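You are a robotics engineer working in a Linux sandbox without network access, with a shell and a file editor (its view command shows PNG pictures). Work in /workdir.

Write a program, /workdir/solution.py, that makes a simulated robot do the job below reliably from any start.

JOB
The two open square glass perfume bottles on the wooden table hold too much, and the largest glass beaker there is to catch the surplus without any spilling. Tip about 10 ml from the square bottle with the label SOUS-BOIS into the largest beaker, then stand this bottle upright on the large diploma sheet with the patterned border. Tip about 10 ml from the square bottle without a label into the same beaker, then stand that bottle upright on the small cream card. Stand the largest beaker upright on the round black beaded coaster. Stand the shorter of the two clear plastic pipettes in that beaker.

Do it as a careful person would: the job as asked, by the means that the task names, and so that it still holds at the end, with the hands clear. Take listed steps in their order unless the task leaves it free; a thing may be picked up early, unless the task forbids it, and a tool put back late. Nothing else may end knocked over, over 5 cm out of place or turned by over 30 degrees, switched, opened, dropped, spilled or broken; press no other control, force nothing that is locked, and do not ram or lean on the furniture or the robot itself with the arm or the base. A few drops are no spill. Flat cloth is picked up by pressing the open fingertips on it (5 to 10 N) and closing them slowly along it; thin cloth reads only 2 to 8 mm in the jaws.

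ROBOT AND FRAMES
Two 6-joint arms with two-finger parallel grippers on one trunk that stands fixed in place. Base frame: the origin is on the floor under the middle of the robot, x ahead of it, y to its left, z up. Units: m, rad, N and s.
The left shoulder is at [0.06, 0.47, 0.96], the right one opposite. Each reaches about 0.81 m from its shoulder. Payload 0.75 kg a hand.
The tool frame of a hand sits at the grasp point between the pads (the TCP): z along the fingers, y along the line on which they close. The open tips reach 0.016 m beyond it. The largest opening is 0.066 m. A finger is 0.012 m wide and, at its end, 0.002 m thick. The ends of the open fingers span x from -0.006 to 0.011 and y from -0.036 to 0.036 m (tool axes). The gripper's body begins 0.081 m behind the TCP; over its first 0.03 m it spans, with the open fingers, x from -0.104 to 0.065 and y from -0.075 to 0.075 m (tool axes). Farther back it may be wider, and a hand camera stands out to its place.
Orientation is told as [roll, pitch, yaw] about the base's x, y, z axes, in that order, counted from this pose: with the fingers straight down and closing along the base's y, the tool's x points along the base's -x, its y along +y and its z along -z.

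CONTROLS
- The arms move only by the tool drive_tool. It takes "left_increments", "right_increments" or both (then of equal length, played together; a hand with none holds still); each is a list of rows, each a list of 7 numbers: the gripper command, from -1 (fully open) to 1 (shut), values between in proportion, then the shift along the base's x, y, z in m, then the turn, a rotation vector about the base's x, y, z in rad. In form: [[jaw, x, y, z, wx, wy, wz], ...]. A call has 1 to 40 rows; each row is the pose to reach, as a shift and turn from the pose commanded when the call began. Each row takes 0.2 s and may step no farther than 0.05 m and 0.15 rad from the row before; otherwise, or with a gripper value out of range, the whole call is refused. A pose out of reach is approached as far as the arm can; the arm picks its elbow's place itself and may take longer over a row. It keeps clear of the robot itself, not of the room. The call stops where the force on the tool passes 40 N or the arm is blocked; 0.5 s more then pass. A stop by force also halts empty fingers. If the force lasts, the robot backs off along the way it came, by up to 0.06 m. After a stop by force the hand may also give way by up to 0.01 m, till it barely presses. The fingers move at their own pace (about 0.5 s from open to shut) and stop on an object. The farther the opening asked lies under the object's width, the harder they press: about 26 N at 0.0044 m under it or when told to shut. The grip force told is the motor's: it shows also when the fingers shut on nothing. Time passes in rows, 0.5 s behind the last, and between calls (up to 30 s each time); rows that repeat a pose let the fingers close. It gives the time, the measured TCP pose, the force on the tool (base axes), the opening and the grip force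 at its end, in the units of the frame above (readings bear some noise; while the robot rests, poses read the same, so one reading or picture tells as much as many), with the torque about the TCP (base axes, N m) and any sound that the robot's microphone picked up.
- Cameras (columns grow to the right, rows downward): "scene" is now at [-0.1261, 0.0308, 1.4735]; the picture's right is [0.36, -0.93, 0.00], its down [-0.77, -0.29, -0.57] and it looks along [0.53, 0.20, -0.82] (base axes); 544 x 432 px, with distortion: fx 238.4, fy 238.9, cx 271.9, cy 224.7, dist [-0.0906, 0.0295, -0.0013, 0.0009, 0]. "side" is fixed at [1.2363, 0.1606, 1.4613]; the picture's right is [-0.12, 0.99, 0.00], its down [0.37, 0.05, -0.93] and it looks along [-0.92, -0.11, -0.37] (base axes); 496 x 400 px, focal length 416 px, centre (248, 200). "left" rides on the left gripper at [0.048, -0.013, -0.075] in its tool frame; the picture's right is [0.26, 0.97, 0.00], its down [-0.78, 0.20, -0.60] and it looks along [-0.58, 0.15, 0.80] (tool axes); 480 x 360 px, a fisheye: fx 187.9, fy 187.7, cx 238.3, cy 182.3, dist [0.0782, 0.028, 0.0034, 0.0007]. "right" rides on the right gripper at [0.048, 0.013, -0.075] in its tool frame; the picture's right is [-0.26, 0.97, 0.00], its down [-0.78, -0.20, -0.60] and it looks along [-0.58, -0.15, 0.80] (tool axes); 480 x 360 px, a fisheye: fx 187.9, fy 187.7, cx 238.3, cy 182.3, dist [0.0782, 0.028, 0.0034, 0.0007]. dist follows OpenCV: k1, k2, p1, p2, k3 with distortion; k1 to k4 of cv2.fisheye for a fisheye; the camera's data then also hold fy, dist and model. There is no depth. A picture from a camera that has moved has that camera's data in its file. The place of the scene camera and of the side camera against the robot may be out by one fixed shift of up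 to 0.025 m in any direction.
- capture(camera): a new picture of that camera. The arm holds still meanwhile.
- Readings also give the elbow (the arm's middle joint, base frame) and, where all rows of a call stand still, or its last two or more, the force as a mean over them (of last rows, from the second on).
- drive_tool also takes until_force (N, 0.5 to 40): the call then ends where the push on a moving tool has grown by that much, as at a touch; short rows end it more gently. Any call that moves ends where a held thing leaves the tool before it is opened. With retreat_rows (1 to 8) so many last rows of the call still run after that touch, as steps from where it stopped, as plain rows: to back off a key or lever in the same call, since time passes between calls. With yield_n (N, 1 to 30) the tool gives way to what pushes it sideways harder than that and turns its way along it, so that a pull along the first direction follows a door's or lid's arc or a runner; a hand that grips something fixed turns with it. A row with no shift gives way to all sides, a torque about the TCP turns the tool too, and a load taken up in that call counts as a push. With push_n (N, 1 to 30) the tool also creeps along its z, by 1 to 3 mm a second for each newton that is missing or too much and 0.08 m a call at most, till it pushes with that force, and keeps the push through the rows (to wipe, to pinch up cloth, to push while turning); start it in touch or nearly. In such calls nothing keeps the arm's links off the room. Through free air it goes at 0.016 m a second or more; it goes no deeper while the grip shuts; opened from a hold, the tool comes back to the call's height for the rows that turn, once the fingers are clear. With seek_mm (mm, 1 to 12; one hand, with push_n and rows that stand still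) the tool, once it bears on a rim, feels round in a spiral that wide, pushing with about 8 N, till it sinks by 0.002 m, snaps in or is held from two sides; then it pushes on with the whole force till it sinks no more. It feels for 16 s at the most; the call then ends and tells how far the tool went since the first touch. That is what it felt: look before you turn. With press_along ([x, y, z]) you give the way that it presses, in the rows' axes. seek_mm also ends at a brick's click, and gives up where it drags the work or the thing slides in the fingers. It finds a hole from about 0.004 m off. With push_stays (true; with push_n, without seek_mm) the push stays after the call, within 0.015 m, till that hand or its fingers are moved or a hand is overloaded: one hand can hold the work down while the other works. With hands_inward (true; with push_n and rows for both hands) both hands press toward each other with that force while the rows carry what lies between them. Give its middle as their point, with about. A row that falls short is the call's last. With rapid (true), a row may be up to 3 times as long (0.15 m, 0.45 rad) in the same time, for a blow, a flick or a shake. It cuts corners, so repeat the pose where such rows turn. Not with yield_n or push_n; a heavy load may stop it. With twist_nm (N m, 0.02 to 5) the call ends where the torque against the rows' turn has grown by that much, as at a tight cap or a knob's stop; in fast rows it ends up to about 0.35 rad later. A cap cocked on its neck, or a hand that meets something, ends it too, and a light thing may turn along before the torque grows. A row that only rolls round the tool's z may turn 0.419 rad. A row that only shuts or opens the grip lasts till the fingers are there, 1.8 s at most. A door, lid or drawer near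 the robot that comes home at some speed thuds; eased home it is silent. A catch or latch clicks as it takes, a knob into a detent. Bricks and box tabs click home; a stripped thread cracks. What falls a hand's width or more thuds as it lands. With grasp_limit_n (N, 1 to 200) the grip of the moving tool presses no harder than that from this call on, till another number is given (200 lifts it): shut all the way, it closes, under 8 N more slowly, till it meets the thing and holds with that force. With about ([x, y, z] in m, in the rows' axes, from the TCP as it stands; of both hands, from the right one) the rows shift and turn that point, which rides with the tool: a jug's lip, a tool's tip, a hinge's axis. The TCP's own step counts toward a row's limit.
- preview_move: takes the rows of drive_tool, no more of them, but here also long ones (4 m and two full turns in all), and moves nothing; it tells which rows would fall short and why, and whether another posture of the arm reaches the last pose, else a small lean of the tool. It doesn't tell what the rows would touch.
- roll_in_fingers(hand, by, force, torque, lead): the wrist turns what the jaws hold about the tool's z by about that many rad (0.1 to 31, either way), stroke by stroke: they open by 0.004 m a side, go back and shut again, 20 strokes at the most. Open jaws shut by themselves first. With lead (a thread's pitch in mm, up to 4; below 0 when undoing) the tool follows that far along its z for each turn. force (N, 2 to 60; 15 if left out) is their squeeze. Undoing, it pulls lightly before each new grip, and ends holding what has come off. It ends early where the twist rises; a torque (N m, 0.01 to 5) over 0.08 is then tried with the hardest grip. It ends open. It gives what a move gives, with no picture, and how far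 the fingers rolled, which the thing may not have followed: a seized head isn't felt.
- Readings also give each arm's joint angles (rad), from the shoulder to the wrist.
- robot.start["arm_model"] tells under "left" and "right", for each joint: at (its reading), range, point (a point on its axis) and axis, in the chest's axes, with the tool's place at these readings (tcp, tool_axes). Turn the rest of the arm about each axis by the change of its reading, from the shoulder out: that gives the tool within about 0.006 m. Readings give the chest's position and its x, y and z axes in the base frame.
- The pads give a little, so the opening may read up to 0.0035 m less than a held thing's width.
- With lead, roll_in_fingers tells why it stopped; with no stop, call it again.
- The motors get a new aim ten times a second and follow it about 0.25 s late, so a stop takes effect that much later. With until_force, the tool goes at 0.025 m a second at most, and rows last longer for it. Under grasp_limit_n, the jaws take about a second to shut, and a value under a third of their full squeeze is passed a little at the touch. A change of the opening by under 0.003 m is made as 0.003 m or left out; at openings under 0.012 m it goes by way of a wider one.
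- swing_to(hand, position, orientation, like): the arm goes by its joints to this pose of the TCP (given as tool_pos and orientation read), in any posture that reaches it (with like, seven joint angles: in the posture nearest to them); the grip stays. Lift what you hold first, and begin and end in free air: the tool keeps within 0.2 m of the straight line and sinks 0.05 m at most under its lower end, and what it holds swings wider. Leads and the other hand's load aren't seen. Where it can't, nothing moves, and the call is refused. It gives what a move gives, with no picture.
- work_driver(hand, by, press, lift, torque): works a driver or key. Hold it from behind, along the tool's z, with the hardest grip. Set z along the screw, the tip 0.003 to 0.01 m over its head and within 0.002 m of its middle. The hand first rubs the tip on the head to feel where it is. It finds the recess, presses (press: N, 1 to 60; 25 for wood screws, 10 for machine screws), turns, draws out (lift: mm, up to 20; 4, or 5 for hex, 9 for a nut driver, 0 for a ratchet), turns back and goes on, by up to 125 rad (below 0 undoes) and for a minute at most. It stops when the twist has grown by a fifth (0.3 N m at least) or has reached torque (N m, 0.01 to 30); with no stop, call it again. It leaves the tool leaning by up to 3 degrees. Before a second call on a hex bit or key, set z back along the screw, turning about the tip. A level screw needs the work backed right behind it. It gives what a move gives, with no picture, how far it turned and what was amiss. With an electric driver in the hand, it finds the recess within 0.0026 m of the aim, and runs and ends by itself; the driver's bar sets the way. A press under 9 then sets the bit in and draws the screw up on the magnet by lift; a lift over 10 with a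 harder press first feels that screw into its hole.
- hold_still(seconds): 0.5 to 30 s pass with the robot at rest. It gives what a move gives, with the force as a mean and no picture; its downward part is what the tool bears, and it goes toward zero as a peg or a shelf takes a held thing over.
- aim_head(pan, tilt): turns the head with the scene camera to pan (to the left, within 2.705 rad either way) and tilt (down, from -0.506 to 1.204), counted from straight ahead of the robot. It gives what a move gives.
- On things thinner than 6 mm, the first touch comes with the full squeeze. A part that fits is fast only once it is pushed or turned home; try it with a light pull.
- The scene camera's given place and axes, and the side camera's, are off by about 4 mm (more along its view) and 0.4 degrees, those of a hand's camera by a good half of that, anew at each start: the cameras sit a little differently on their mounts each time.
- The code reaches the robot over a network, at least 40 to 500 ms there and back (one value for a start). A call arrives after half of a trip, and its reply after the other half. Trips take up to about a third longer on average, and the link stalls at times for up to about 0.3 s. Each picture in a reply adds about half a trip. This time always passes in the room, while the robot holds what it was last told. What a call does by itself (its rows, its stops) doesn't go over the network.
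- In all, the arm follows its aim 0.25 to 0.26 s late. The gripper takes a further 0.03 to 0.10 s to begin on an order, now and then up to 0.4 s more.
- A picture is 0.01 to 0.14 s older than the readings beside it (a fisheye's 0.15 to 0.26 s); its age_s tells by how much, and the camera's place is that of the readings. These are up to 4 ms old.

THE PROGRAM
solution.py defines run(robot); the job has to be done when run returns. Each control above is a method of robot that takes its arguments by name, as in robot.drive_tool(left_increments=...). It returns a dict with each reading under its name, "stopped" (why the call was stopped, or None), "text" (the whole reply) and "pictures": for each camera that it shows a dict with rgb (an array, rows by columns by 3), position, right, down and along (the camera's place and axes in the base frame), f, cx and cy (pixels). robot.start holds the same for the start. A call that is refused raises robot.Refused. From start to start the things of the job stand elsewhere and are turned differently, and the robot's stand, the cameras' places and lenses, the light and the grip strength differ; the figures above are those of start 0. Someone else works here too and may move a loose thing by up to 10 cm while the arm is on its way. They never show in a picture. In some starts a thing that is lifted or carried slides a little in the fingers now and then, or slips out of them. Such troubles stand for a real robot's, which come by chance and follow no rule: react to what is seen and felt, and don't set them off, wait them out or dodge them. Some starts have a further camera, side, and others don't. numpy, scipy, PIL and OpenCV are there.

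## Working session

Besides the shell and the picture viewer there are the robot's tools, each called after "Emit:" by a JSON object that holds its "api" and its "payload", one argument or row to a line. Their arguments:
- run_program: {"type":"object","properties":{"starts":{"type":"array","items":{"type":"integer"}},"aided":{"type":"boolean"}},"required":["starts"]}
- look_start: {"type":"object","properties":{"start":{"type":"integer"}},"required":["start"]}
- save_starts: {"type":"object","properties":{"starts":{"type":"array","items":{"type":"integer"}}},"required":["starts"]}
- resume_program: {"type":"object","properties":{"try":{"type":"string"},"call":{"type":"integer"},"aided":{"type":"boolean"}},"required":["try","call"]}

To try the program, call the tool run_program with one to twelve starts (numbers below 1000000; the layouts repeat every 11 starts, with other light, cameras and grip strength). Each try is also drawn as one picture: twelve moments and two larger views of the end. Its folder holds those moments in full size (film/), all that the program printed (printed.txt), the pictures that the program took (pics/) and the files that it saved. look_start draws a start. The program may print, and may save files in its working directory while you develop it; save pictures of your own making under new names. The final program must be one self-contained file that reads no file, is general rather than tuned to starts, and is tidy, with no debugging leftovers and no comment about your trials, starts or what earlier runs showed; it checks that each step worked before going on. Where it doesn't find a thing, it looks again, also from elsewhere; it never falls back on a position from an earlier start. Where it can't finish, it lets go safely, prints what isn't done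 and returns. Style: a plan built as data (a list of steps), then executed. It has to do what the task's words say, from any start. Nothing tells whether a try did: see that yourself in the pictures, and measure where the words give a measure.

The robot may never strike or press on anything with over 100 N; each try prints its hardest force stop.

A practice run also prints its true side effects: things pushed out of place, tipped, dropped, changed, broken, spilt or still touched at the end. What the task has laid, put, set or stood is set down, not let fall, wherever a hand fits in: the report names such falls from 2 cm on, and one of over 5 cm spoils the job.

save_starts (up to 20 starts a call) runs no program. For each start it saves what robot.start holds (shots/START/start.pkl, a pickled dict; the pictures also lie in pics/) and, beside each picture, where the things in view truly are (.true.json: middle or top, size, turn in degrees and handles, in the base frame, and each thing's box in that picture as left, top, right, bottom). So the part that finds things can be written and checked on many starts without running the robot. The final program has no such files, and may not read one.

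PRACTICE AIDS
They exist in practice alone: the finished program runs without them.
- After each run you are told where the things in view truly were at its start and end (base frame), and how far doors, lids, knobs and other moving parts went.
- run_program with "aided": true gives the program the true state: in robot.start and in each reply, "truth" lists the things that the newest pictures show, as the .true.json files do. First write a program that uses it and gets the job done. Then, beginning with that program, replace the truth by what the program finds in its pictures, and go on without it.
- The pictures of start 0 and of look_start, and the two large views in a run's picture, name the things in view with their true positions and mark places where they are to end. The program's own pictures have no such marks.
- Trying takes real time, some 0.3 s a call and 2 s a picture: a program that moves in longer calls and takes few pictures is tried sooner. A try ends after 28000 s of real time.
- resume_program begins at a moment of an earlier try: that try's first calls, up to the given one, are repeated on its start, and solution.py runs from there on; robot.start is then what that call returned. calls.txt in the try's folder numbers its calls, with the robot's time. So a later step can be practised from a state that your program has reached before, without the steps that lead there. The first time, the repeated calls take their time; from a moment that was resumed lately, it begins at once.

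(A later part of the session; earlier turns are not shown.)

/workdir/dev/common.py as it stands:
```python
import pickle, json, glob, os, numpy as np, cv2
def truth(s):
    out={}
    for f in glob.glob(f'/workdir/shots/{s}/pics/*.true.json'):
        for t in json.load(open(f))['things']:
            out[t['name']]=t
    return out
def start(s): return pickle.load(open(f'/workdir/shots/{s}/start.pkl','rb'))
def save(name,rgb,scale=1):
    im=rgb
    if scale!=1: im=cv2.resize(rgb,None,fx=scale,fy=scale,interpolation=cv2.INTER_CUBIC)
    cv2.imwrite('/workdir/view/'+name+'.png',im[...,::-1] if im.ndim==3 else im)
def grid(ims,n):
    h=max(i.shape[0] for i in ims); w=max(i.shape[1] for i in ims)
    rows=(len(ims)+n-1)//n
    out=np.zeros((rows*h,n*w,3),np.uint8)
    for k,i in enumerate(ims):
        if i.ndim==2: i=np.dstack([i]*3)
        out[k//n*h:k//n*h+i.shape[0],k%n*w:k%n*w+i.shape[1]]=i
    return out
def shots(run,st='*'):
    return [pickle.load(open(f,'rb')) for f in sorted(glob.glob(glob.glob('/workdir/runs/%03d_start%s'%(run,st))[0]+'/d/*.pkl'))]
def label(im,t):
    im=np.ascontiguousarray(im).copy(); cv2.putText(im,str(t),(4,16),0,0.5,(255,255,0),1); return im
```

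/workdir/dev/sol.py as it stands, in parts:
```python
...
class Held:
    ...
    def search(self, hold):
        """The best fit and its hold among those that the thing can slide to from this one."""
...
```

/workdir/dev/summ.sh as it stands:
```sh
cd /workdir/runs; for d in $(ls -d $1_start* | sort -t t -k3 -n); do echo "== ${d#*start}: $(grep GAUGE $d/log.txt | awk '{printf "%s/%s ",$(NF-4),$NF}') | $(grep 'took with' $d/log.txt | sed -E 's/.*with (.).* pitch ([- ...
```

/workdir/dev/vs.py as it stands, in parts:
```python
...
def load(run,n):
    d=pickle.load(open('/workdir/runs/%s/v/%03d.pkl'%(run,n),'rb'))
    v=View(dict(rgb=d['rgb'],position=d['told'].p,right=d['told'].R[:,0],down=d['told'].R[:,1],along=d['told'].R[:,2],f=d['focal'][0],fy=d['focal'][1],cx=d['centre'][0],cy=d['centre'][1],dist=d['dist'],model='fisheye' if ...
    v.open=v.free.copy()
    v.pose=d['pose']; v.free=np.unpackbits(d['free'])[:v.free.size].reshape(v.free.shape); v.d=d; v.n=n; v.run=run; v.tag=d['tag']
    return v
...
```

Emit:
{"api": "run_program", "payload": {
  "starts": [102,103,104,105,106,107,108,109,110,111,112,113]
}}

```text
start 102: the program ran to its end; ended at 483 s after 196 calls; force stops 0; side effects: none; picture: runs/021_start102/film.png
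truly, at the start (base frame, m): Sous-Bois perfume bottle middle [0.339, 0.031, 0.975], turned -178.0 degrees; large glass beaker middle [0.377, -0.2, 0.988], turned -90.0 degrees; diploma card middle [0.357, 0.212, 0.94], turned -178.0 degrees; unlabelled perfume bottle middle [0.45, 0.062, 0.975], turned 12.0 degrees; scent test card middle [0.47, -0.09, 0.94], turned -90.0 degrees; beaded black coaster middle [0.341, -0.069, 0.951], turned -85.0 degrees; short plastic pipette middle [0.392, -0.249, 0.945], turned -90.0 degrees; perfume bottle cap middle [0.3, 0.35, 0.952], turned -90.0 degrees; long plastic pipette middle [0.475, 0.296, 0.947], turned -177.0 degrees; small glass funnel middle [0.556, 0.167, 0.985], turned -90.0 degrees
truly, at the end (base frame, m): Sous-Bois perfume bottle middle [0.307, 0.193, 0.976], turned -118.0 degrees; large glass beaker middle [0.341, -0.069, 0.995], turned -95.0 degrees; diploma card middle [0.357, 0.212, 0.94], turned -178.0 degrees; unlabelled perfume bottle middle [0.47, -0.089, 0.976], turned -14.0 degrees; scent test card middle [0.47, -0.09, 0.94], turned -90.0 degrees; beaded black coaster middle [0.341, -0.069, 0.951], turned -85.0 degrees; short plastic pipette middle [0.354, -0.068, 1.018], turned 119.0 degrees; perfume bottle cap middle [0.3, 0.35, 0.952], turned -90.0 degrees; long plastic pipette middle [0.475, 0.296, 0.947], turned -177.0 degrees; small glass funnel middle [0.556, 0.167, 0.985], turned -90.0 degrees

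start 103: the program ran to its end; ended at 547 s after 215 calls; force stops 0; side effects: none; picture: runs/021_start103/film.png
truly, at the start (base frame, m): Sous-Bois perfume bottle middle [0.343, 0.347, 0.975], turned 52.0 degrees; large glass beaker middle [0.427, 0.05, 0.988], turned -90.0 degrees; diploma card middle [0.407, 0.462, 0.94], turned -178.0 degrees; unlabelled perfume bottle middle [0.433, 0.291, 0.975], turned 123.0 degrees; scent test card middle [0.52, 0.16, 0.94], turned -90.0 degrees; beaded black coaster middle [0.4, 0.15, 0.951], turned -90.0 degrees; short plastic pipette middle [0.442, 0.001, 0.945], turned -90.0 degrees; perfume bottle cap middle [0.35, 0.6, 0.952], turned -90.0 degrees; long plastic pipette middle [0.525, 0.546, 0.947], turned -177.0 degrees; small glass funnel middle [0.606, 0.417, 0.985], turned -90.0 degrees; long glass funnel middle [0.675, 0.413, 1.045], turned -90.0 degrees
truly, at the end (base frame, m): Sous-Bois perfume bottle middle [0.41, 0.464, 0.976], turned 46.0 degrees; large glass beaker middle [0.4, 0.147, 0.995], turned -98.0 degrees; diploma card middle [0.407, 0.462, 0.94], turned -178.0 degrees; unlabelled perfume bottle middle [0.52, 0.159, 0.976], turned 104.0 degrees; scent test card middle [0.52, 0.16, 0.94], turned -90.0 degrees; beaded black coaster middle [0.4, 0.15, 0.951], turned -90.0 degrees; short plastic pipette middle [0.387, 0.148, 1.018], turned 81.0 degrees; perfume bottle cap middle [0.35, 0.6, 0.952], turned -90.0 degrees; long plastic pipette middle [0.525, 0.546, 0.947], turned -177.0 degrees; small glass funnel middle [0.606, 0.417, 0.985], turned -90.0 degrees; long glass funnel middle [0.675, 0.413, 1.045], turned -90.0 degrees

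start 104: the program ran to its end; ended at 489 s after 190 calls; force stops 0; side effects: none; picture: runs/021_start104/film.png
truly, at the start (base frame, m): Sous-Bois perfume bottle middle [0.375, 0.266, 0.975], turned -108.0 degrees; large glass beaker middle [0.358, -0.072, 0.988], turned 3.0 degrees; diploma card middle [0.407, 0.462, 0.94], turned -178.0 degrees; unlabelled perfume bottle middle [0.421, 0.344, 0.975], turned -73.0 degrees; scent test card middle [0.52, 0.16, 0.94], turned -90.0 degrees; beaded black coaster middle [0.4, 0.15, 0.951], turned -90.0 degrees; short plastic pipette middle [0.442, 0.001, 0.945], turned -90.0 degrees; perfume bottle cap middle [0.35, 0.6, 0.952], turned -90.0 degrees; long plastic pipette middle [0.525, 0.546, 0.947], turned -177.0 degrees; small glass funnel middle [0.606, 0.417, 0.985], turned -90.0 degrees; long glass funnel middle [0.675, 0.413, 1.045], turned -90.0 degrees
truly, at the end (base frame, m): Sous-Bois perfume bottle middle [0.406, 0.463, 0.976], turned 76.0 degrees; large glass beaker middle [0.402, 0.148, 0.995], turned 8.0 degrees; diploma card middle [0.407, 0.461, 0.94], turned -178.0 degrees; unlabelled perfume bottle middle [0.519, 0.161, 0.976], turned 104.0 degrees; scent test card middle [0.52, 0.16, 0.94], turned -90.0 degrees; beaded black coaster middle [0.4, 0.15, 0.951], turned -90.0 degrees; short plastic pipette middle [0.4, 0.161, 1.018], turned 42.0 degrees; perfume bottle cap middle [0.35, 0.6, 0.952], turned -90.0 degrees; long plastic pipette middle [0.525, 0.546, 0.947], turned -177.0 degrees; small glass funnel middle [0.606, 0.417, 0.985], turned -90.0 degrees; long glass funnel middle [0.675, 0.413, 1.045], turned -90.0 degrees

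start 105: the program ran to its end; ended at 497 s after 198 calls; force stops 0; side effects: none; picture: runs/021_start105/film.png
truly, at the start (base frame, m): Sous-Bois perfume bottle middle [0.388, -0.036, 0.975], turned -103.0 degrees; large glass beaker middle [0.427, -0.25, 0.988], turned -90.0 degrees; diploma card middle [0.407, 0.162, 0.94], turned -178.0 degrees; unlabelled perfume bottle middle [0.383, 0.047, 0.975], turned -6.0 degrees; scent test card middle [0.52, -0.14, 0.94], turned -90.0 degrees; beaded black coaster middle [0.4, -0.15, 0.951], turned -90.0 degrees; perfume bottle cap middle [0.35, 0.3, 0.952], turned -90.0 degrees; long plastic pipette middle [0.525, 0.246, 0.947], turned -177.0 degrees
truly, at the end (base frame, m): Sous-Bois perfume bottle middle [0.361, 0.14, 0.976], turned -150.0 degrees; large glass beaker middle [0.4, -0.151, 0.995], turned -104.0 degrees; diploma card middle [0.407, 0.162, 0.94], turned -178.0 degrees; unlabelled perfume bottle middle [0.52, -0.142, 0.976], turned -13.0 degrees; scent test card middle [0.52, -0.14, 0.94], turned -90.0 degrees; beaded black coaster middle [0.4, -0.15, 0.951], turned -90.0 degrees; short plastic pipette middle [0.412, -0.149, 1.017], turned 158.0 degrees; perfume bottle cap middle [0.35, 0.3, 0.952], turned -90.0 degrees; long plastic pipette middle [0.525, 0.246, 0.947], turned -177.0 degrees

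start 106: the program ran to its end; ended at 724 s after 256 calls; force stops 0; side effects: none; picture: runs/021_start106/film.png
truly, at the start (base frame, m): Sous-Bois perfume bottle middle [0.274, 0.01, 0.975], turned -40.0 degrees; large glass beaker middle [0.377, -0.2, 0.988], turned -90.0 degrees; diploma card middle [0.357, 0.212, 0.94], turned -178.0 degrees; unlabelled perfume bottle middle [0.366, 0.03, 0.975], turned -16.0 degrees; scent test card middle [0.47, -0.09, 0.94], turned -90.0 degrees; beaded black coaster middle [0.35, -0.1, 0.951], turned -90.0 degrees; short plastic pipette middle [0.392, -0.249, 0.945], turned -90.0 degrees; perfume bottle cap middle [0.3, 0.35, 0.952], turned -90.0 degrees; long plastic pipette middle [0.475, 0.296, 0.947], turned -177.0 degrees; small glass funnel middle [0.556, 0.167, 0.985], turned -90.0 degrees
truly, at the end (base frame, m): Sous-Bois perfume bottle middle [0.312, 0.193, 0.976], turned 76.0 degrees; large glass beaker middle [0.351, -0.099, 0.995], turned -90.0 degrees; diploma card middle [0.356, 0.212, 0.94], turned -178.0 degrees; unlabelled perfume bottle middle [0.471, -0.089, 0.976], turned -31.0 degrees; scent test card middle [0.47, -0.09, 0.94], turned -90.0 degrees; beaded black coaster middle [0.35, -0.1, 0.951], turned -90.0 degrees; short plastic pipette middle [0.364, -0.096, 1.018], turned 120.0 degrees; perfume bottle cap middle [0.3, 0.35, 0.952], turned -90.0 degrees; long plastic pipette middle [0.475, 0.296, 0.947], turned -177.0 degrees; small glass funnel middle [0.556, 0.167, 0.985], turned -90.0 degrees

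start 107: the program ran to its end; ended at 541 s after 201 calls; force stops 0; side effects: none; picture: runs/021_start107/film.png
truly, at the start (base frame, m): Sous-Bois perfume bottle middle [0.283, 0.249, 0.975], turned 30.0 degrees; large glass beaker middle [0.377, 0.0, 0.988], turned -90.0 degrees; diploma card middle [0.357, 0.412, 0.94], turned -178.0 degrees; unlabelled perfume bottle middle [0.364, 0.257, 0.975], turned 98.0 degrees; scent test card middle [0.47, 0.11, 0.94], turned -90.0 degrees; beaded black coaster middle [0.35, 0.1, 0.951], turned -90.0 degrees; short plastic pipette middle [0.392, -0.049, 0.945], turned -90.0 degrees; perfume bottle cap middle [0.3, 0.55, 0.952], turned -90.0 degrees; long plastic pipette middle [0.475, 0.496, 0.947], turned -177.0 degrees; small glass funnel middle [0.556, 0.367, 0.985], turned -90.0 degrees; long glass funnel middle [0.625, 0.363, 1.045], turned -90.0 degrees
truly, at the end (base frame, m): Sous-Bois perfume bottle middle [0.362, 0.411, 0.976], turned 30.0 degrees; large glass beaker middle [0.35, 0.097, 0.995], turned -84.0 degrees; diploma card middle [0.357, 0.412, 0.94], turned -178.0 degrees; unlabelled perfume bottle middle [0.47, 0.106, 0.976], turned 103.0 degrees; scent test card middle [0.47, 0.11, 0.94], turned -90.0 degrees; beaded black coaster middle [0.35, 0.1, 0.951], turned -90.0 degrees; short plastic pipette middle [0.353, 0.086, 1.018], turned -129.0 degrees; perfume bottle cap middle [0.3, 0.55, 0.952], turned -90.0 degrees; long plastic pipette middle [0.475, 0.496, 0.947], turned -177.0 degrees; small glass funnel middle [0.556, 0.367, 0.985], turned -90.0 degrees; long glass funnel middle [0.625, 0.363, 1.045], turned -90.0 degrees

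start 108: the program ran to its end; ended at 561 s after 199 calls; force stops 0; side effects: none; picture: runs/021_start108/film.png
truly, at the start (base frame, m): Sous-Bois perfume bottle middle [0.302, 0.212, 0.975], turned 162.0 degrees; large glass beaker middle [0.377, 0.0, 0.988], turned -90.0 degrees; diploma card middle [0.357, 0.412, 0.94], turned -178.0 degrees; unlabelled perfume bottle middle [0.389, 0.248, 0.975], turned 102.0 degrees; scent test card middle [0.47, 0.11, 0.94], turned -90.0 degrees; beaded black coaster middle [0.35, 0.1, 0.951], turned -90.0 degrees; short plastic pipette middle [0.392, -0.049, 0.945], turned -90.0 degrees; perfume bottle cap middle [0.3, 0.55, 0.952], turned -90.0 degrees; long plastic pipette middle [0.475, 0.496, 0.947], turned -177.0 degrees; small glass funnel middle [0.556, 0.367, 0.985], turned -90.0 degrees; long glass funnel middle [0.625, 0.363, 1.045], turned -90.0 degrees
truly, at the end (base frame, m): Sous-Bois perfume bottle middle [0.363, 0.411, 0.976], turned 166.0 degrees; large glass beaker middle [0.351, 0.097, 0.995], turned -98.0 degrees; diploma card middle [0.357, 0.411, 0.94], turned -178.0 degrees; unlabelled perfume bottle middle [0.473, 0.106, 0.976], turned 119.0 degrees; scent test card middle [0.47, 0.11, 0.94], turned -90.0 degrees; beaded black coaster middle [0.35, 0.099, 0.951], turned -90.0 degrees; short plastic pipette middle [0.355, 0.085, 1.018], turned -146.0 degrees; perfume bottle cap middle [0.3, 0.55, 0.952], turned -90.0 degrees; long plastic pipette middle [0.475, 0.496, 0.947], turned -177.0 degrees; small glass funnel middle [0.556, 0.367, 0.985], turned -90.0 degrees; long glass funnel middle [0.625, 0.363, 1.045], turned -90.0 degrees

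start 109: the program ran to its end; ended at 668 s after 225 calls; force stops 0; side effects: none; picture: runs/021_start109/film.png
truly, at the start (base frame, m): Sous-Bois perfume bottle middle [0.284, 0.259, 0.975], turned -80.0 degrees; large glass beaker middle [0.377, 0.0, 0.988], turned -90.0 degrees; diploma card middle [0.357, 0.412, 0.94], turned -178.0 degrees; unlabelled perfume bottle middle [0.366, 0.218, 0.975], turned 75.0 degrees; scent test card middle [0.47, 0.11, 0.94], turned -90.0 degrees; beaded black coaster middle [0.35, 0.1, 0.951], turned -90.0 degrees; short plastic pipette middle [0.392, -0.049, 0.945], turned -90.0 degrees; perfume bottle cap middle [0.3, 0.55, 0.952], turned -90.0 degrees; long plastic pipette middle [0.475, 0.496, 0.947], turned -177.0 degrees; small glass funnel middle [0.556, 0.367, 0.985], turned -90.0 degrees; long glass funnel middle [0.625, 0.363, 1.045], turned -90.0 degrees
truly, at the end (base frame, m): Sous-Bois perfume bottle middle [0.357, 0.412, 0.976], turned 105.0 degrees; large glass beaker middle [0.35, 0.098, 0.995], turned -87.0 degrees; diploma card middle [0.357, 0.412, 0.94], turned -178.0 degrees; unlabelled perfume bottle middle [0.47, 0.108, 0.976], turned -75.0 degrees; scent test card middle [0.47, 0.11, 0.94], turned -90.0 degrees; beaded black coaster middle [0.35, 0.1, 0.951], turned -90.0 degrees; short plastic pipette middle [0.355, 0.086, 1.018], turned -136.0 degrees; perfume bottle cap middle [0.3, 0.55, 0.952], turned -90.0 degrees; long plastic pipette middle [0.475, 0.496, 0.947], turned -177.0 degrees; small glass funnel middle [0.556, 0.367, 0.985], turned -90.0 degrees; long glass funnel middle [0.625, 0.363, 1.045], turned -90.0 degrees

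start 110: the program ran to its end; ended at 515 s after 195 calls; force stops 0; side effects: none; picture: runs/021_start110/film.png
truly, at the start (base frame, m): Sous-Bois perfume bottle middle [0.328, 0.284, 0.975], turned -48.0 degrees; large glass beaker middle [0.427, 0.05, 0.988], turned -90.0 degrees; diploma card middle [0.407, 0.462, 0.94], turned -178.0 degrees; unlabelled perfume bottle middle [0.416, 0.338, 0.975], turned 0.0 degrees; scent test card middle [0.52, 0.16, 0.94], turned -90.0 degrees; beaded black coaster middle [0.394, 0.17, 0.951], turned -176.0 degrees; short plastic pipette middle [0.442, 0.001, 0.945], turned -90.0 degrees; perfume bottle cap middle [0.35, 0.6, 0.952], turned -90.0 degrees; long plastic pipette middle [0.525, 0.546, 0.947], turned -177.0 degrees; small glass funnel middle [0.606, 0.417, 0.985], turned -90.0 degrees; long glass funnel middle [0.675, 0.413, 1.045], turned -90.0 degrees
truly, at the end (base frame, m): Sous-Bois perfume bottle middle [0.406, 0.465, 0.976], turned 136.0 degrees; large glass beaker middle [0.394, 0.168, 0.995], turned -100.0 degrees; diploma card middle [0.407, 0.461, 0.94], turned -178.0 degrees; unlabelled perfume bottle middle [0.52, 0.158, 0.976], turned -62.0 degrees; scent test card middle [0.52, 0.16, 0.94], turned -90.0 degrees; beaded black coaster middle [0.394, 0.17, 0.951], turned -176.0 degrees; short plastic pipette middle [0.398, 0.156, 1.018], turned 69.0 degrees; perfume bottle cap middle [0.35, 0.6, 0.952], turned -90.0 degrees; long plastic pipette middle [0.525, 0.546, 0.947], turned -177.0 degrees; small glass funnel middle [0.606, 0.417, 0.985], turned -90.0 degrees; long glass funnel middle [0.675, 0.413, 1.045], turned -90.0 degrees

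start 111: the program ran to its end; ended at 634 s after 259 calls; force stops 0; side effects: none; picture: runs/021_start111/film.png
truly, at the start (base frame, m): Sous-Bois perfume bottle middle [0.289, 0.018, 0.975], turned -41.0 degrees; large glass beaker middle [0.377, -0.2, 0.988], turned -90.0 degrees; diploma card middle [0.357, 0.212, 0.94], turned -178.0 degrees; unlabelled perfume bottle middle [0.354, 0.098, 0.975], turned 157.0 degrees; scent test card middle [0.47, -0.09, 0.94], turned -90.0 degrees; beaded black coaster middle [0.35, -0.1, 0.951], turned -90.0 degrees; short plastic pipette middle [0.392, -0.249, 0.945], turned -90.0 degrees; perfume bottle cap middle [0.3, 0.35, 0.952], turned -90.0 degrees; long plastic pipette middle [0.475, 0.296, 0.947], turned -177.0 degrees; small glass funnel middle [0.556, 0.167, 0.985], turned -90.0 degrees
truly, at the end (base frame, m): Sous-Bois perfume bottle middle [0.357, 0.212, 0.976], turned 151.0 degrees; large glass beaker middle [0.349, -0.098, 0.995], turned -91.0 degrees; diploma card middle [0.357, 0.211, 0.94], turned -178.0 degrees; unlabelled perfume bottle middle [0.47, -0.089, 0.976], turned 75.0 degrees; scent test card middle [0.47, -0.09, 0.94], turned -90.0 degrees; beaded black coaster middle [0.35, -0.1, 0.951], turned -90.0 degrees; short plastic pipette middle [0.361, -0.092, 1.017], turned 133.0 degrees; perfume bottle cap middle [0.3, 0.35, 0.952], turned -90.0 degrees; long plastic pipette middle [0.475, 0.296, 0.947], turned -177.0 degrees

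start 112: the program ran to its end; ended at 519 s after 207 calls; force stops 0; side effects: none; picture: runs/021_start112/film.png
truly, at the start (base frame, m): Sous-Bois perfume bottle middle [0.365, -0.097, 0.975], turned 96.0 degrees; large glass beaker middle [0.477, -0.35, 0.988], turned -90.0 degrees; diploma card middle [0.457, 0.062, 0.94], turned -178.0 degrees; unlabelled perfume bottle middle [0.465, -0.135, 0.975], turned -114.0 degrees; scent test card middle [0.57, -0.24, 0.94], turned -90.0 degrees; beaded black coaster middle [0.45, -0.25, 0.951], turned -90.0 degrees; short plastic pipette middle [0.492, -0.399, 0.945], turned -90.0 degrees; perfume bottle cap middle [0.4, 0.2, 0.952], turned -90.0 degrees; long plastic pipette middle [0.575, 0.146, 0.947], turned -177.0 degrees
truly, at the end (base frame, m): Sous-Bois perfume bottle middle [0.413, 0.045, 0.976], turned 76.0 degrees; large glass beaker middle [0.447, -0.249, 0.995], turned -96.0 degrees; diploma card middle [0.457, 0.062, 0.94], turned -178.0 degrees; unlabelled perfume bottle middle [0.569, -0.24, 0.976], turned 151.0 degrees; scent test card middle [0.57, -0.24, 0.94], turned -90.0 degrees; beaded black coaster middle [0.449, -0.25, 0.951], turned -90.0 degrees; short plastic pipette middle [0.459, -0.252, 1.018], turned 90.0 degrees; perfume bottle cap middle [0.4, 0.2, 0.952], turned -90.0 degrees; long plastic pipette middle [0.575, 0.146, 0.947], turned -177.0 degrees

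start 113: the program ran to its end; ended at 563 s after 214 calls; force stops 0; side effects: none; picture: runs/021_start113/film.png
truly, at the start (base frame, m): Sous-Bois perfume bottle middle [0.339, 0.031, 0.975], turned -178.0 degrees; large glass beaker middle [0.377, -0.2, 0.988], turned -90.0 degrees; diploma card middle [0.357, 0.212, 0.94], turned -178.0 degrees; unlabelled perfume bottle middle [0.45, 0.062, 0.975], turned 12.0 degrees; scent test card middle [0.47, -0.09, 0.94], turned -90.0 degrees; beaded black coaster middle [0.341, -0.069, 0.951], turned -85.0 degrees; short plastic pipette middle [0.392, -0.249, 0.945], turned -90.0 degrees; perfume bottle cap middle [0.3, 0.35, 0.952], turned -90.0 degrees; long plastic pipette middle [0.475, 0.296, 0.947], turned -177.0 degrees; small glass funnel middle [0.556, 0.167, 0.985], turned -90.0 degrees
truly, at the end (base frame, m): Sous-Bois perfume bottle middle [0.358, 0.21, 0.976], turned -178.0 degrees; large glass beaker middle [0.342, -0.071, 0.995], turned -84.0 degrees; diploma card middle [0.357, 0.211, 0.94], turned -178.0 degrees; unlabelled perfume bottle middle [0.472, -0.091, 0.976], turned -17.0 degrees; scent test card middle [0.47, -0.09, 0.94], turned -90.0 degrees; beaded black coaster middle [0.341, -0.069, 0.951], turned -85.0 degrees; short plastic pipette middle [0.355, -0.07, 1.017], turned -174.0 degrees; perfume bottle cap middle [0.3, 0.35, 0.952], turned -90.0 degrees; long plastic pipette middle [0.475, 0.296, 0.947], turned -177.0 degrees; small glass funnel middle [0.556, 0.167, 0.985], turned -90.0 degrees
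```

```bash
cd /workdir; bash dev/summ.sh 021 | grep -v "slid/fit.*moved"; grep -c "SLID False" runs/021_*/log.txt | tr '\n' ' '; grep "SLID True" runs/021_*/log.txt; grep -h Poured runs/021_*/log.txt | awk '{printf "%s ",$2}'
```

```text
== 102: 32.3/0.0 21.8/10.5 35.2/0.0 23.8/11.4  | r35 r35 r80 r75 
== 103: 32.4/0.0 28.2/4.2 23.9/8.5 40.8/0.0 32.3/8.6  | l60 l60 l60 l55 
Setback: the beaker isn't where it was.
== 104: 31.5/0.0 19.8/11.7 34.2/0.0 21.7/12.4  | l70 l70 l60 l55 
== 105: 32.2/0.0 22.0/10.3 38.5/0.0 27.2/11.2  | r40 r35 r90 r65 
== 106: 31.8/0.0 31.8/-0.0 21.4/10.4 31.4/0.0 19.7/11.7  | l50 r40 r35 r35 r90 r65 
   slid/fit 0.49 6. -31.4 -1.3
Setback: the labelled bottle has slid too far in the fingers.
== 107: 31.7/0.0 20.6/11.1 41.6/0.0 29.7/11.9  | l65 l60 l60 r55 
== 108: 32.2/0.0 22.1/10.2 32.9/0.0 21.3/11.5  | l60 l60 l59 r55 
== 109: 31.7/0.0 32.0/-0.3 20.5/11.2 34.4/0.0 22.5/11.9  | l65 l60 l59 r54 
[ 57 192 670] find beaker
Setback: the beaker had to be looked for.
== 110: 32.1/0.0 21.6/10.4 31.6/0.0 20.5/11.1  | l60 l60 l60 l55 
== 111: 31.6/0.0 21.2/10.4 41.7/0.0 31.3/10.4  | r45 l45 l55 r60 r90 r65 
== 112: 32.0/0.0 21.1/11.0 34.2/0.0 23.0/11.2  | r55 r45 r90 r65 
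== 113: 32.0/0.0 21.2/10.8 33.1/0.0 21.3/11.8  | r35 l45 r35 r80 r75 
runs/021_start102/log.txt:2 runs/021_start103/log.txt:2 runs/021_start104/log.txt:2 runs/021_start105/log.txt:2 runs/021_start106/log.txt:2 runs/021_start107/log.txt:2 runs/021_start108/log.txt:2 runs/021_start109/log.txt:2 runs/021_start110/log.txt:2 runs/021_start111/log.txt:2 runs/021_start112/log.txt:2 runs/021_start113/log.txt:2 runs/021_start103/log.txt:[  62   197  812]        SLID True
10.5 11.4 8.5 8.6 11.7 12.4 10.3 11.2 10.4 11.7 11.1 11.9 10.2 11.5 11.2 11.9 10.4 11.1 10.4 10.4 11.0 11.2 10.8 11.8 
```

```bash
cd /workdir; grep -h -A2 -E "\] +slid " runs/021_*/log.txt | grep "hold fit" | cut -c18-100; grep -h -E "^\[.*  tip |reached" runs/021_*/log.txt | awk '{printf "%s ", ($(NF-1)=="tip"? "\n" sprintf("%.1f",$NF*57.296): $NF)}' | tr '\n' '|'
```

```text
True 102.8 True 99.8 True True 102.5 True 93.1 True 103.8 True 100.8 True 103.0 True 96.2 True True 103.7 True 104.1 True 103.7 True 92.3 True 102.7 True 101.7 True True 103.6 True 100.5 True 102.8 True 103.4 True 103.6 True 92.3 True 103.3 True 100.7 True 103.2 True 102.2 
```

```bash
cd /workdir/dev; cat > t_p9.py <<'E'
import glob,re,sys,numpy as np
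for run in sys.argv[1:]:
    rows=[]
    for f in sorted(glob.glob('/workdir/runs/%s_start*/log.txt'%run)):
        g=None;tip=None;reach=None;ch=None
        for l in open(f):
            b=l.split(']',1)[-1].split()
            if not b: continue
            if b[0]=='tip': tip=np.degrees(float(b[1])); reach=None
            if b[0]=='reached': reach=float(b[1])
            if b[:2]==['hold','fit']: ch=np.array(re.search(r'change \[(.*?)\]',l).group(1).split(),float)
            if b[0]=='GAUGE':
                if tip and reach: rows.append((int(f.split('start')[1].split('/')[0]),b[2]=='plain',g,tip,reach,float(b[1]),ch[4],np.abs(ch[:3]).max()))
                g=float(b[1]); tip=None
    R=np.array(rows,float); R=R[(abs(R[:,6])<1.5)&(R[:,7]<3)&(R[:,2]-R[:,5]>3)]
    pred=29.3-0.89*(R[:,3]-95); e=R[:,5]-pred
    print(run,len(R),'left-pred mean %.2f sd %.2f'%(e.mean(),e.std()),'lab %.2f plain %.2f'%(e[R[:,1]==0].mean(),e[R[:,1]==1].mean()),'reach-cmd %.2f sd %.2f'%((R[:,4]-R[:,3]).mean(),(R[:,4]-R[:,3]).std()))
    e2=R[:,5]-(29.3-0.89*(R[:,4]-95)); print('  by reach: %.2f sd %.2f'%(e2.mean(),e2.std()), np.polyfit(R[:,3]-95,R[:,5],1))
    if run==sys.argv[-1]:
        for r,x in zip(R,e): print(np.round(r,1),round(x,1))
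E
python t_p9.py 017 019 021; grep -B3 -A12 "SLID True" ../runs/021_start103/log.txt | cut -c1-150; grep -B12 -A6 "find beaker" ../runs/021_start109/log.txt | cut -c1-170
```

```text
017 21 left-pred mean 0.09 sd 0.91 lab 0.49 plain -0.35 reach-cmd -1.60 sd 0.95
  by reach: -1.33 sd 0.73 [-0.82824344 29.01706979]
019 18 left-pred mean 0.54 sd 1.09 lab 0.92 plain 0.24 reach-cmd -1.76 sd 0.96
  by reach: -1.02 sd 0.75 [-0.81764166 29.50941671]
021 24 left-pred mean -0.90 sd 0.93 lab -0.53 plain -1.27 reach-cmd -0.02 sd 0.20
  by reach: -0.91 sd 0.90 [-0.91143986 28.53096652]
[ 1.020e+02  0.000e+00  3.230e+01  1.028e+02  1.028e+02  2.180e+01
 -2.000e-01  1.000e-01] -0.5
[102.    1.   35.2  99.6  99.8  23.8  -0.2   0.2] -1.4
[ 1.030e+02  0.000e+00  2.820e+01  1.027e+02  1.025e+02  2.390e+01
 -1.000e-01  2.000e-01] 1.5
[ 1.03e+02  1.00e+00  4.08e+01  9.33e+01  9.31e+01  3.23e+01 -1.00e-01
  1.00e-01] 1.5
[ 1.040e+02  0.000e+00  3.150e+01  1.038e+02  1.038e+02  1.980e+01
 -0.000e+00  1.000e-01] -1.7
[1.040e+02 1.000e+00 3.420e+01 1.008e+02 1.008e+02 2.170e+01 1.000e-01
 1.000e-01] -2.5
[ 1.05e+02  0.00e+00  3.22e+01  1.03e+02  1.03e+02  2.20e+01 -0.00e+00
  1.00e-01] -0.2
[ 1.05e+02  1.00e+00  3.85e+01  9.60e+01  9.62e+01  2.72e+01 -2.00e-01
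  1.00e-01] -1.2
[106.    0.   31.8 103.4 103.7  21.4  -0.2   2.7] -0.4
[ 1.060e+02  1.000e+00  3.140e+01  1.039e+02  1.041e+02  1.970e+01
 -1.000e-01  1.000e-01] -1.7
[1.070e+02 0.000e+00 3.170e+01 1.035e+02 1.037e+02 2.060e+01 0.000e+00
 1.000e-01] -1.1
[107.    1.   41.6  92.4  92.3  29.7   0.2   1.8] -1.9
[ 1.080e+02  0.000e+00  3.220e+01  1.029e+02  1.027e+02  2.210e+01
 -1.000e-01  1.000e-01] -0.2
[1.080e+02 1.000e+00 3.290e+01 1.022e+02 1.017e+02 2.130e+01 1.000e-01
 1.000e-01] -1.6
[109.    0.   32.  103.6 103.6  20.5   0.3   0.2] -1.2
[1.090e+02 1.000e+00 3.440e+01 1.005e+02 1.005e+02 2.250e+01 1.000e-01
 2.000e-01] -1.9
[1.100e+02 0.000e+00 3.210e+01 1.031e+02 1.028e+02 2.160e+01 0.000e+00
 1.000e-01] -0.5
[110.    1.   31.6 103.7 103.4  20.5   0.3   0.7] -1.1
[ 1.110e+02  0.000e+00  3.160e+01  1.036e+02  1.036e+02  2.120e+01
 -1.000e-01  1.000e-01] -0.4
[1.11e+02 1.00e+00 4.17e+01 9.22e+01 9.23e+01 3.13e+01 1.00e-01 1.00e-01] -0.5
[ 1.120e+02  0.000e+00  3.200e+01  1.032e+02  1.033e+02  2.110e+01
 -2.000e-01  1.000e-01] -0.9
[ 1.120e+02  1.000e+00  3.420e+01  1.007e+02  1.007e+02  2.300e+01
 -2.000e-01  1.000e-01] -1.2
[113.    0.   32.  103.2 103.2  21.2  -0.    0.7] -0.8
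[ 1.130e+02  1.000e+00  3.310e+01  1.019e+02  1.022e+02  2.130e+01
 -1.000e-01  1.000e-01] -1.8
[  61   197  801]      slid
[  62   197  809]        look 6 left [0.461 0.032 1.08 ] 
[  62   197  812]        hold fit 0.50 change [ 1.6  0.1 -0.3  0.5  3.   0.3] ml [21.9]
[  62   197  812]        SLID True
[  66   208  965]    look 7 left [0.34  0.048 1.109] 
[  68   209  978]    look 8 left [0.343 0.046 1.101] 
[  70   211  990]    look 9 left [0.343 0.047 1.108] 
[  70   211  993]    hold fit 0.56 change [ 1.9 -0.1 -0.3  0.3  3.8  0.1] ml [28.5 28.  28.3]
[  70   211  993]    GAUGE 28.2 labelled bottle poured 4.2
[  70   211  993]    tip 1.793 True
[  71   211 1008]      presence ['beaker'] fit 0.50 share 0.89 off None
[  73   222 1052]      slid
[  74   222 1058]        look 11 left [0.458 0.032 1.082] 
[  74   222 1059]        hold fit 0.51 change [-0.1  0.2 -0.1 -0.  -0.   0.4] ml [19.1]
[  74   222 1059]        SLID False
[  76   230 1125]      reached 102.5
[  48   170  577]      slide left  [ 0.6 -1.  -1.8] [ 0.3  0.5 -0.2] F [  2.  -4. -11.]
[  48   170  577]      took with left pitch 65 gap 0.0336 [-0.    0.    0.03]
[  48   170  577]    arrive
[  50   185  630]      station az 150 [-0.026  0.096  0.01 ] ease 0.70 backdrop 0.035
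[  52   187  640]    look 2 left [0.388 0.076 1.096] 
[  54   190  650]    look 3 left [0.39  0.077 1.106] 
[  56   192  661]    look 4 left [0.39  0.076 1.104] 
[  56   192  662]    hold fit 0.54 change [-1.7  0.7  0.7  0.2  0.  -0.6] ml [31.9 31.7 31.4]
[  56   192  662]    GAUGE 31.7 labelled bottle poured 0.0
[  56   192  662]    tip 1.808 True
[  57   192  669]      presence ['beaker'] fit 0.40 share 1.00 off None
[  57   192  670]      presence [] fit 0.48 share 1.00 off None
[  57   192  670]      find beaker
[  61   239  829]        look 6 left [0.218 0.127 1.136] 
[  63   248  864]        look 7 left [0.355 0.205 1.136] 
[  65   255  891]        look 8 left [0.36  0.138 1.112] 
[  67   262  916]        look 9 left [0.472 0.125 1.107] 
[  68   262  921]        z 0.9389 fence 0.554 [('diploma', array([0.363, 0.413]), 1), ('card', array([0.475, 0.111]), 90), ('coaster', array([0.355, 0.1  ]), -1), ('long 
[  68   262  921]      Trouble the beaker had to be looked for
```

```bash
cd /workdir/dev; grep -B14 -A14 "Setback" ../runs/021_start103/log.txt | cut -c1-260; grep -h "^Setback" ../runs/0{17,19,21}_*/log.txt | sort | uniq -c
```

```text
[ 187   481 2456]      slide left  [-2.7  1.7  0.4] [ 0.2  0.2 -0. ] F [-8. 11.  5.]
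[ 188   482 2461]      slide left True [ 0.5 -2.9  0.9] [-0.6 -0.1  0.2] F [-11.  20.   2.]
[ 189   483 2465]      slide left True [ 1.5 -2.8  1. ] [-0.8 -0.2  0. ] F [  6. -20.   6.]
[ 190   485 2469]      slide left True [ 1.4 -2.8  1. ] [-0.7 -0.2  0. ] F [ 2. -8.  1.]
[ 192   491 2491]      slide left  [  2.6  -3.5 -10.5] [ 0.3 -0.2 -0. ] F [-2.  1. -9.]
[ 192   491 2491]      took with left pitch 55 gap 0.0115 [-0.056  0.     0.019]
[ 192   491 2491]    set_down left
[ 194   496 2515]      look 45 left [0.42  0.292 1.113] 
[ 195   496 2518]      presence ['coaster'] fit 0.77 share 1.00 off None
[ 195   496 2518]      presence ['beaker'] fit 0.55 share 1.00 off None
[ 195   496 2519]      presence [] fit 0.61 share 1.00 off None
[ 195   496 2519]      presence ['plain bottle'] fit 0.36 share 1.00 off None
[ 195   496 2519]      Trouble the beaker isn't where it was
[ 195   496 2519]    Trouble the beaker isn't where it was
Setback: the beaker isn't where it was.
[ 195   496 2519]  recover
[ 197   499 2528]  insert
[ 197   499 2528]    set_down left
[ 199   501 2537]      look 47 left [0.422 0.285 1.106] 
[ 200   501 2540]      presence ['coaster'] fit 0.77 share 1.00 off None
[ 200   501 2540]      presence ['beaker'] fit 0.59 share 1.00 off None
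[ 200   501 2540]      presence ['plain bottle'] fit 0.30 share 1.00 off None
[ 203   519 2609]      slide left False [ 0.  -1.5 -1.4] [0.1 0.  0.1] F [  4. -13.   4.]
[ 204   523 2621]      slide left True [-3.  -0.1  0.2] [-0.2  0.5 -0.7] F [-0. -2.  6.]
[ 205   524 2625]      slide left True [-1.8  0.6  0. ] [-0.1  0.4 -0.9] F [0. 0. 6.]
[ 206   525 2631]      slide left True [-1.8  0.6  0.3] [-0.   0.8 -0.7] F [0. 0. 6.]
[ 207   526 2637]      slide left True [-2.7  0.2  0.1] [ 0.1  0.8 -0.8] F [ 2. -0.  6.]
[ 208   528 2643]      slide left True [-2.7 -0.3  4.4] [-0.   0.4 -1.1] F [-0. -0. 10.]
[ 210   532 2661]      slide left  [-0.8  0.8  0.2] [-0.   0.2 -0.9] F [  5. -13.  -1.]
      3 Setback: the beaker had to be looked for.
      7 Setback: the beaker isn't where it was.
      1 Setback: the labelled bottle has left the fingers.
      3 Setback: the labelled bottle has slid too far in the fingers.
      2 Setback: the labelled bottle isn't where it was.
      1 Setback: the plain bottle can't be tipped far enough.
      3 Setback: the plain bottle has slid too far in the fingers.
      2 Setback: the plain bottle isn't where it was.
```

```bash
cd /workdir/dev; cat > t_mv.py <<'E'
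import glob,re,numpy as np,collections
D=collections.defaultdict(list)
for f in sorted(glob.glob('/workdir/runs/0*_start*/log.txt')):
    ls=[l for l in open(f) if ' fence ' in l and "('diploma'" in l]
    if len(ls)<2: continue
    n=int(f.split('start')[1].split('/')[0].split('_')[0])
    P={a:np.array(b.split(','),float) for a,b in re.findall(r"\('([a-z ]+)', array\(\[(.*?)\]\)",ls[1])}
    if len(P)==8: D[n%11].append((f.split('/')[3],P))
c=0
for k,rs in sorted(D.items()):
    A=np.array([[P[n] for n in sorted(P)] for _,P in rs]); A=A-np.median(A-np.median(A,0),1)[:,None]
    e=np.linalg.norm(A-np.median(A,0),axis=-1); c+=len(rs)
    print(k,len(rs),[(rs[i][0],sorted(rs[i][1])[j],round(e[i,j]*1000)) for i,j in zip(*np.nonzero(e>0.008))])
print(c)
E
python t_mv.py
```

```text
0 6 []
1 5 [('013_start1', 'long pipette', 9)]
2 9 [('013_start2', 'long pipette', 22), ('017_start46', 'long pipette', 20)]
3 8 [('016_start25', 'long pipette', 12)]
4 4 [('016_start26', 'long pipette', 12)]
5 6 []
6 6 [('016_start28', 'long pipette', 16)]
7 4 []
8 7 []
9 10 [('017_start42', 'beaker', 51), ('017_start42', 'labelled bottle', 95), ('017_start42', 'plain bottle', 96), ('017_start53', 'long pipette', 14), ('019_start75', 'beaker', 90)]
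10 8 []
73
```

```bash
cd /workdir/dev; for r in 019_start75 017_start42 021_start108; do echo == $r; grep -n -E " fence |find|Setback|read_labels|survey" ../runs/$r/log.txt | sed -E 's/array//g' | cut -c1-420 | head -12; done; grep -n -E "presence \['beaker" ../runs/019_start75/log.txt | head -4
```

```text
== 019_start75
1:[   0     0    0]  survey
2:[  39    99  381]    z 0.9406 fence 0.573 [('diploma', ([0.352, 0.414]), 2), ('card', ([0.467, 0.111]), 90), ('coaster', ([0.347, 0.101]), 4), ('long pipette', ([0.47 , 0.486]), -88), ('short pipette', ([ 0.389, -0.048]), -1), ('beaker', ([0.466, 0.003]), -99), ('labelled bottle', ([0.386, 0.249]), 103), ('plain bottle', ([0.299, 0.212]), 162)]
5:[  39    99  381]  read_labels labelled bottle plain bottle
6:[  39    99  383]    z 0.9406 fence 0.573 [('diploma', ([0.352, 0.414]), 2), ('card', ([0.467, 0.111]), 90), ('coaster', ([0.347, 0.101]), 4), ('long pipette', ([0.47 , 0.486]), -88), ('short pipette', ([ 0.389, -0.048]), -1), ('beaker', ([0.466, 0.003]), -99), ('labelled bottle', ([0.299, 0.212]), 162), ('plain bottle', ([0.386, 0.249]), 103)]
209:[ 220   537 2662]      find beaker
214:[ 229   550 2719]        z 0.9406 fence 0.573 [('diploma', ([0.352, 0.414]), 2), ('card', ([0.467, 0.111]), 90), ('coaster', ([0.347, 0.101]), 4), ('long pipette', ([0.47 , 0.486]), -88), ('short pipette', ([ 0.389, -0.048]), -1), ('beaker', ([0.348, 0.1  ]), -110), ('labelled bottle', ([0.354, 0.413]), -13), ('plain bottle', ([0.467, 0.11 ]), -90)]
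== 017_start42
1:[   0     0    0]  survey
2:[  39   103  502]    find beaker
17:[  72   235  815]      z 0.9402 fence 0.536 [('diploma', ([0.352, 0.414]), 2), ('card', ([0.467, 0.112]), 90), ('coaster', ([0.348, 0.102]), 4), ('long pipette', ([0.47 , 0.486]), -88), ('short pipette', ([ 0.39 , -0.047]), 0), ('beaker', ([0.427, 0.002]), -82), ('labelled bottle', ([0.387, 0.249]), 102), ('plain bottle', ([0.297, 0.214]), 158)]
18:[  72   235  815]    z 0.9402 fence 0.536 [('diploma', ([0.352, 0.414]), 2), ('card', ([0.467, 0.112]), 90), ('coaster', ([0.348, 0.102]), 4), ('long pipette', ([0.47 , 0.486]), -88), ('short pipette', ([ 0.39 , -0.047]), 0), ('beaker', ([0.427, 0.002]), -82), ('labelled bottle', ([0.387, 0.249]), 102), ('plain bottle', ([0.297, 0.214]), 158)]
21:[  72   235  815]  read_labels labelled bottle plain bottle
22:[  72   235  816]    z 0.9402 fence 0.536 [('diploma', ([0.352, 0.414]), 2), ('card', ([0.467, 0.112]), 90), ('coaster', ([0.348, 0.102]), 4), ('long pipette', ([0.47 , 0.486]), -88), ('short pipette', ([ 0.39 , -0.047]), 0), ('beaker', ([0.427, 0.002]), -82), ('labelled bottle', ([0.297, 0.214]), 158), ('plain bottle', ([0.387, 0.249]), 102)]
113:Setback: the plain bottle can't be tipped far enough.
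== 021_start108
1:[   0     0    0]  survey
2:[  39   114  476]    z 0.9399 fence 0.545 [('diploma', ([0.353, 0.413]), 2), ('card', ([0.468, 0.111]), 90), ('coaster', ([0.348, 0.1  ]), 4), ('long pipette', ([0.471, 0.486]), -88), ('short pipette', ([ 0.39 , -0.048]), -1), ('beaker', ([0.377, 0.001]), -96), ('labelled bottle', ([0.387, 0.249]), 101), ('plain bottle', ([0.297, 0.213]), 160)]
5:[  39   114  476]  read_labels labelled bottle plain bottle
6:[  39   114  479]    z 0.9399 fence 0.545 [('diploma', ([0.353, 0.413]), 2), ('card', ([0.468, 0.111]), 90), ('coaster', ([0.348, 0.1  ]), 4), ('long pipette', ([0.471, 0.486]), -88), ('short pipette', ([ 0.39 , -0.048]), -1), ('beaker', ([0.377, 0.001]), -96), ('labelled bottle', ([0.297, 0.213]), 160), ('plain bottle', ([0.387, 0.249]), 101)]
29:[  58   170  622]      presence ['beaker'] fit 0.43 share 0.60 off [ 2. -2.]
84:[ 105   281 1156]      presence ['beaker'] fit 0.32 share 1.00 off [ 2. -2.]
97:[ 116   300 1244]      presence ['beaker'] fit 0.56 share 1.00 off [ 2. -2.]
111:[ 132   338 1434]      presence ['beaker'] fit 0.45 share 0.61 off [ 2. -2.]
```

```bash
cd /workdir/dev; ls ../runs/019_start75/pics | head -12; ls ../shots; grep -l "  find " ../runs/0*/log.txt | while read f; do echo $f $(grep -E "  find |INJECT" $f | sed -E 's/\[.*\] +//' | tr '\n' ';' | cut -c1-150); done
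```

```text
000_left.json
000_left.png
000_right.json
000_right.png
000_scene.json
000_scene.png
000_side.json
000_side.png
003_left.json
003_left.png
005_left.json
005_left.png
0
1
10
11
12
13
14
15
16
17
18
19
2
22
23
25
26
28
3
4
5
6
7
8
9
../runs/008_start0/log.txt find plain bottle;find card;
../runs/013_start0/log.txt find beaker;find beaker;find plain bottle;
../runs/013_start10/log.txt find plain bottle;find plain bottle;
../runs/013_start2/log.txt find labelled bottle;find labelled bottle;find labelled bottle;find labelled bottle;find labelled bottle;find labelled bottle;
../runs/013_start3/log.txt find beaker;
../runs/013_start5/log.txt find plain bottle;find plain bottle;
../runs/013_start6/log.txt find beaker;
../runs/013_start7/log.txt find beaker;
../runs/013_start9/log.txt find short pipette;find beaker;
../runs/014_start11/log.txt find plain bottle;
../runs/014_start15/log.txt find plain bottle;
../runs/016_start22/log.txt INJECT slip labelled bottle;find labelled bottle;INJECT slip beaker;find beaker;INJECT slip short pipette;find short pipette;
../runs/016_start23/log.txt INJECT slip plain bottle;find plain bottle;INJECT slip beaker;
../runs/016_start25/log.txt -> [0.334 0.092 0.94 ];find labelled bottle;find labelled bottle;-> [ 0.293 -0.177 0.94 ];find beaker;-> [0.371 0.003 0.94 ];find coaster;
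../runs/016_start26/log.txt find beaker;-> [0.49 0.308 0.943];find plain bottle;-> [0.533 0.261 0.943];find card;-> [0.5 0.039 0.943];find short pipette;find plain bottle;
../runs/016_start28/log.txt -> [0.448 0.024 0.941];find plain bottle;INJECT slip short pipette;find short pipette;
../runs/016_start32/log.txt find labelled bottle;
../runs/017_start41/log.txt find beaker;
../runs/017_start42/log.txt find beaker;
../runs/017_start46/log.txt find beaker;
../runs/018_start64/log.txt find beaker;find beaker;find beaker;find beaker;find beaker;find beaker;
../runs/019_start75/log.txt find beaker;
../runs/019_start76/log.txt find beaker;
../runs/019_start87/log.txt find beaker;find beaker;
../runs/021_start109/log.txt find beaker;
```

Emit:
{"api": "save_starts", "payload": {
  "starts": [75,42]
}}

```text
shots/75: start.pkl, pics/000_scene.true.json, pics/000_right.true.json, pics/000_left.true.json, pics/000_side.true.json
shots/42: start.pkl, pics/000_scene.true.json, pics/000_right.true.json, pics/000_left.true.json, pics/000_side.true.json
```

```bash
cd /workdir; python - <<'E'
import json
for n in (75,42):
    d=json.load(open(f'shots/{n}/pics/000_scene.true.json'))
    d=d if isinstance(d,list) else list(d.values())[0]
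    print(n,[(t['name'],t['centre']) for t in d if 'beaker' in t['name']])
E
cd dev; python - <<'E'
from common import *
import glob,cv2
fs=sorted(glob.glob('/workdir/runs/019_start75/film/*'))
print(fs)
fs=sorted(glob.glob('/workdir/runs/019_start75/pics/*.png'))[4:24]
print([f.split('/')[-1] for f in fs])
ims=[label(cv2.resize(cv2.imread(f)[...,::-1].copy(),(400,300)),f.split('/')[-1]) for f in fs]
save('mv',grid(ims,4))
E
```

```text
['/workdir/runs/019_start75/film/00_0s.png', '/workdir/runs/019_start75/film/01_41s.png', '/workdir/runs/019_start75/film/02_75s.png', '/workdir/runs/019_start75/film/03_139s.png', '/workdir/runs/019_start75/film/04_184s.png', '/workdir/runs/019_start75/film/05_222s.png', '/workdir/runs/019_start75/film/06_273s.png', '/workdir/runs/019_start75/film/07_323s.png', '/workdir/runs/019_start75/film/08_386s.png', '/workdir/runs/019_start75/film/09_451s.png', '/workdir/runs/019_start75/film/10_537s.png', '/workdir/runs/019_start75/film/11_592s.png']
['003_left.png', '005_left.png', '008_left.png', '010_left.png', '013_left.png', '015_left.png', '018_left.png', '020_left.png', '023_left.png', '030_right.png', '033_right.png', '036_right.png', '038_right.png', '041_right.png', '043_right.png', '046_right.png', '049_right.png', '051_right.png', '055_left.png', '056_scene.png']Traceback (most recent call last):
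  File "<stdin>", line 5, in <module>
TypeError: 'float' object is not iterable
```

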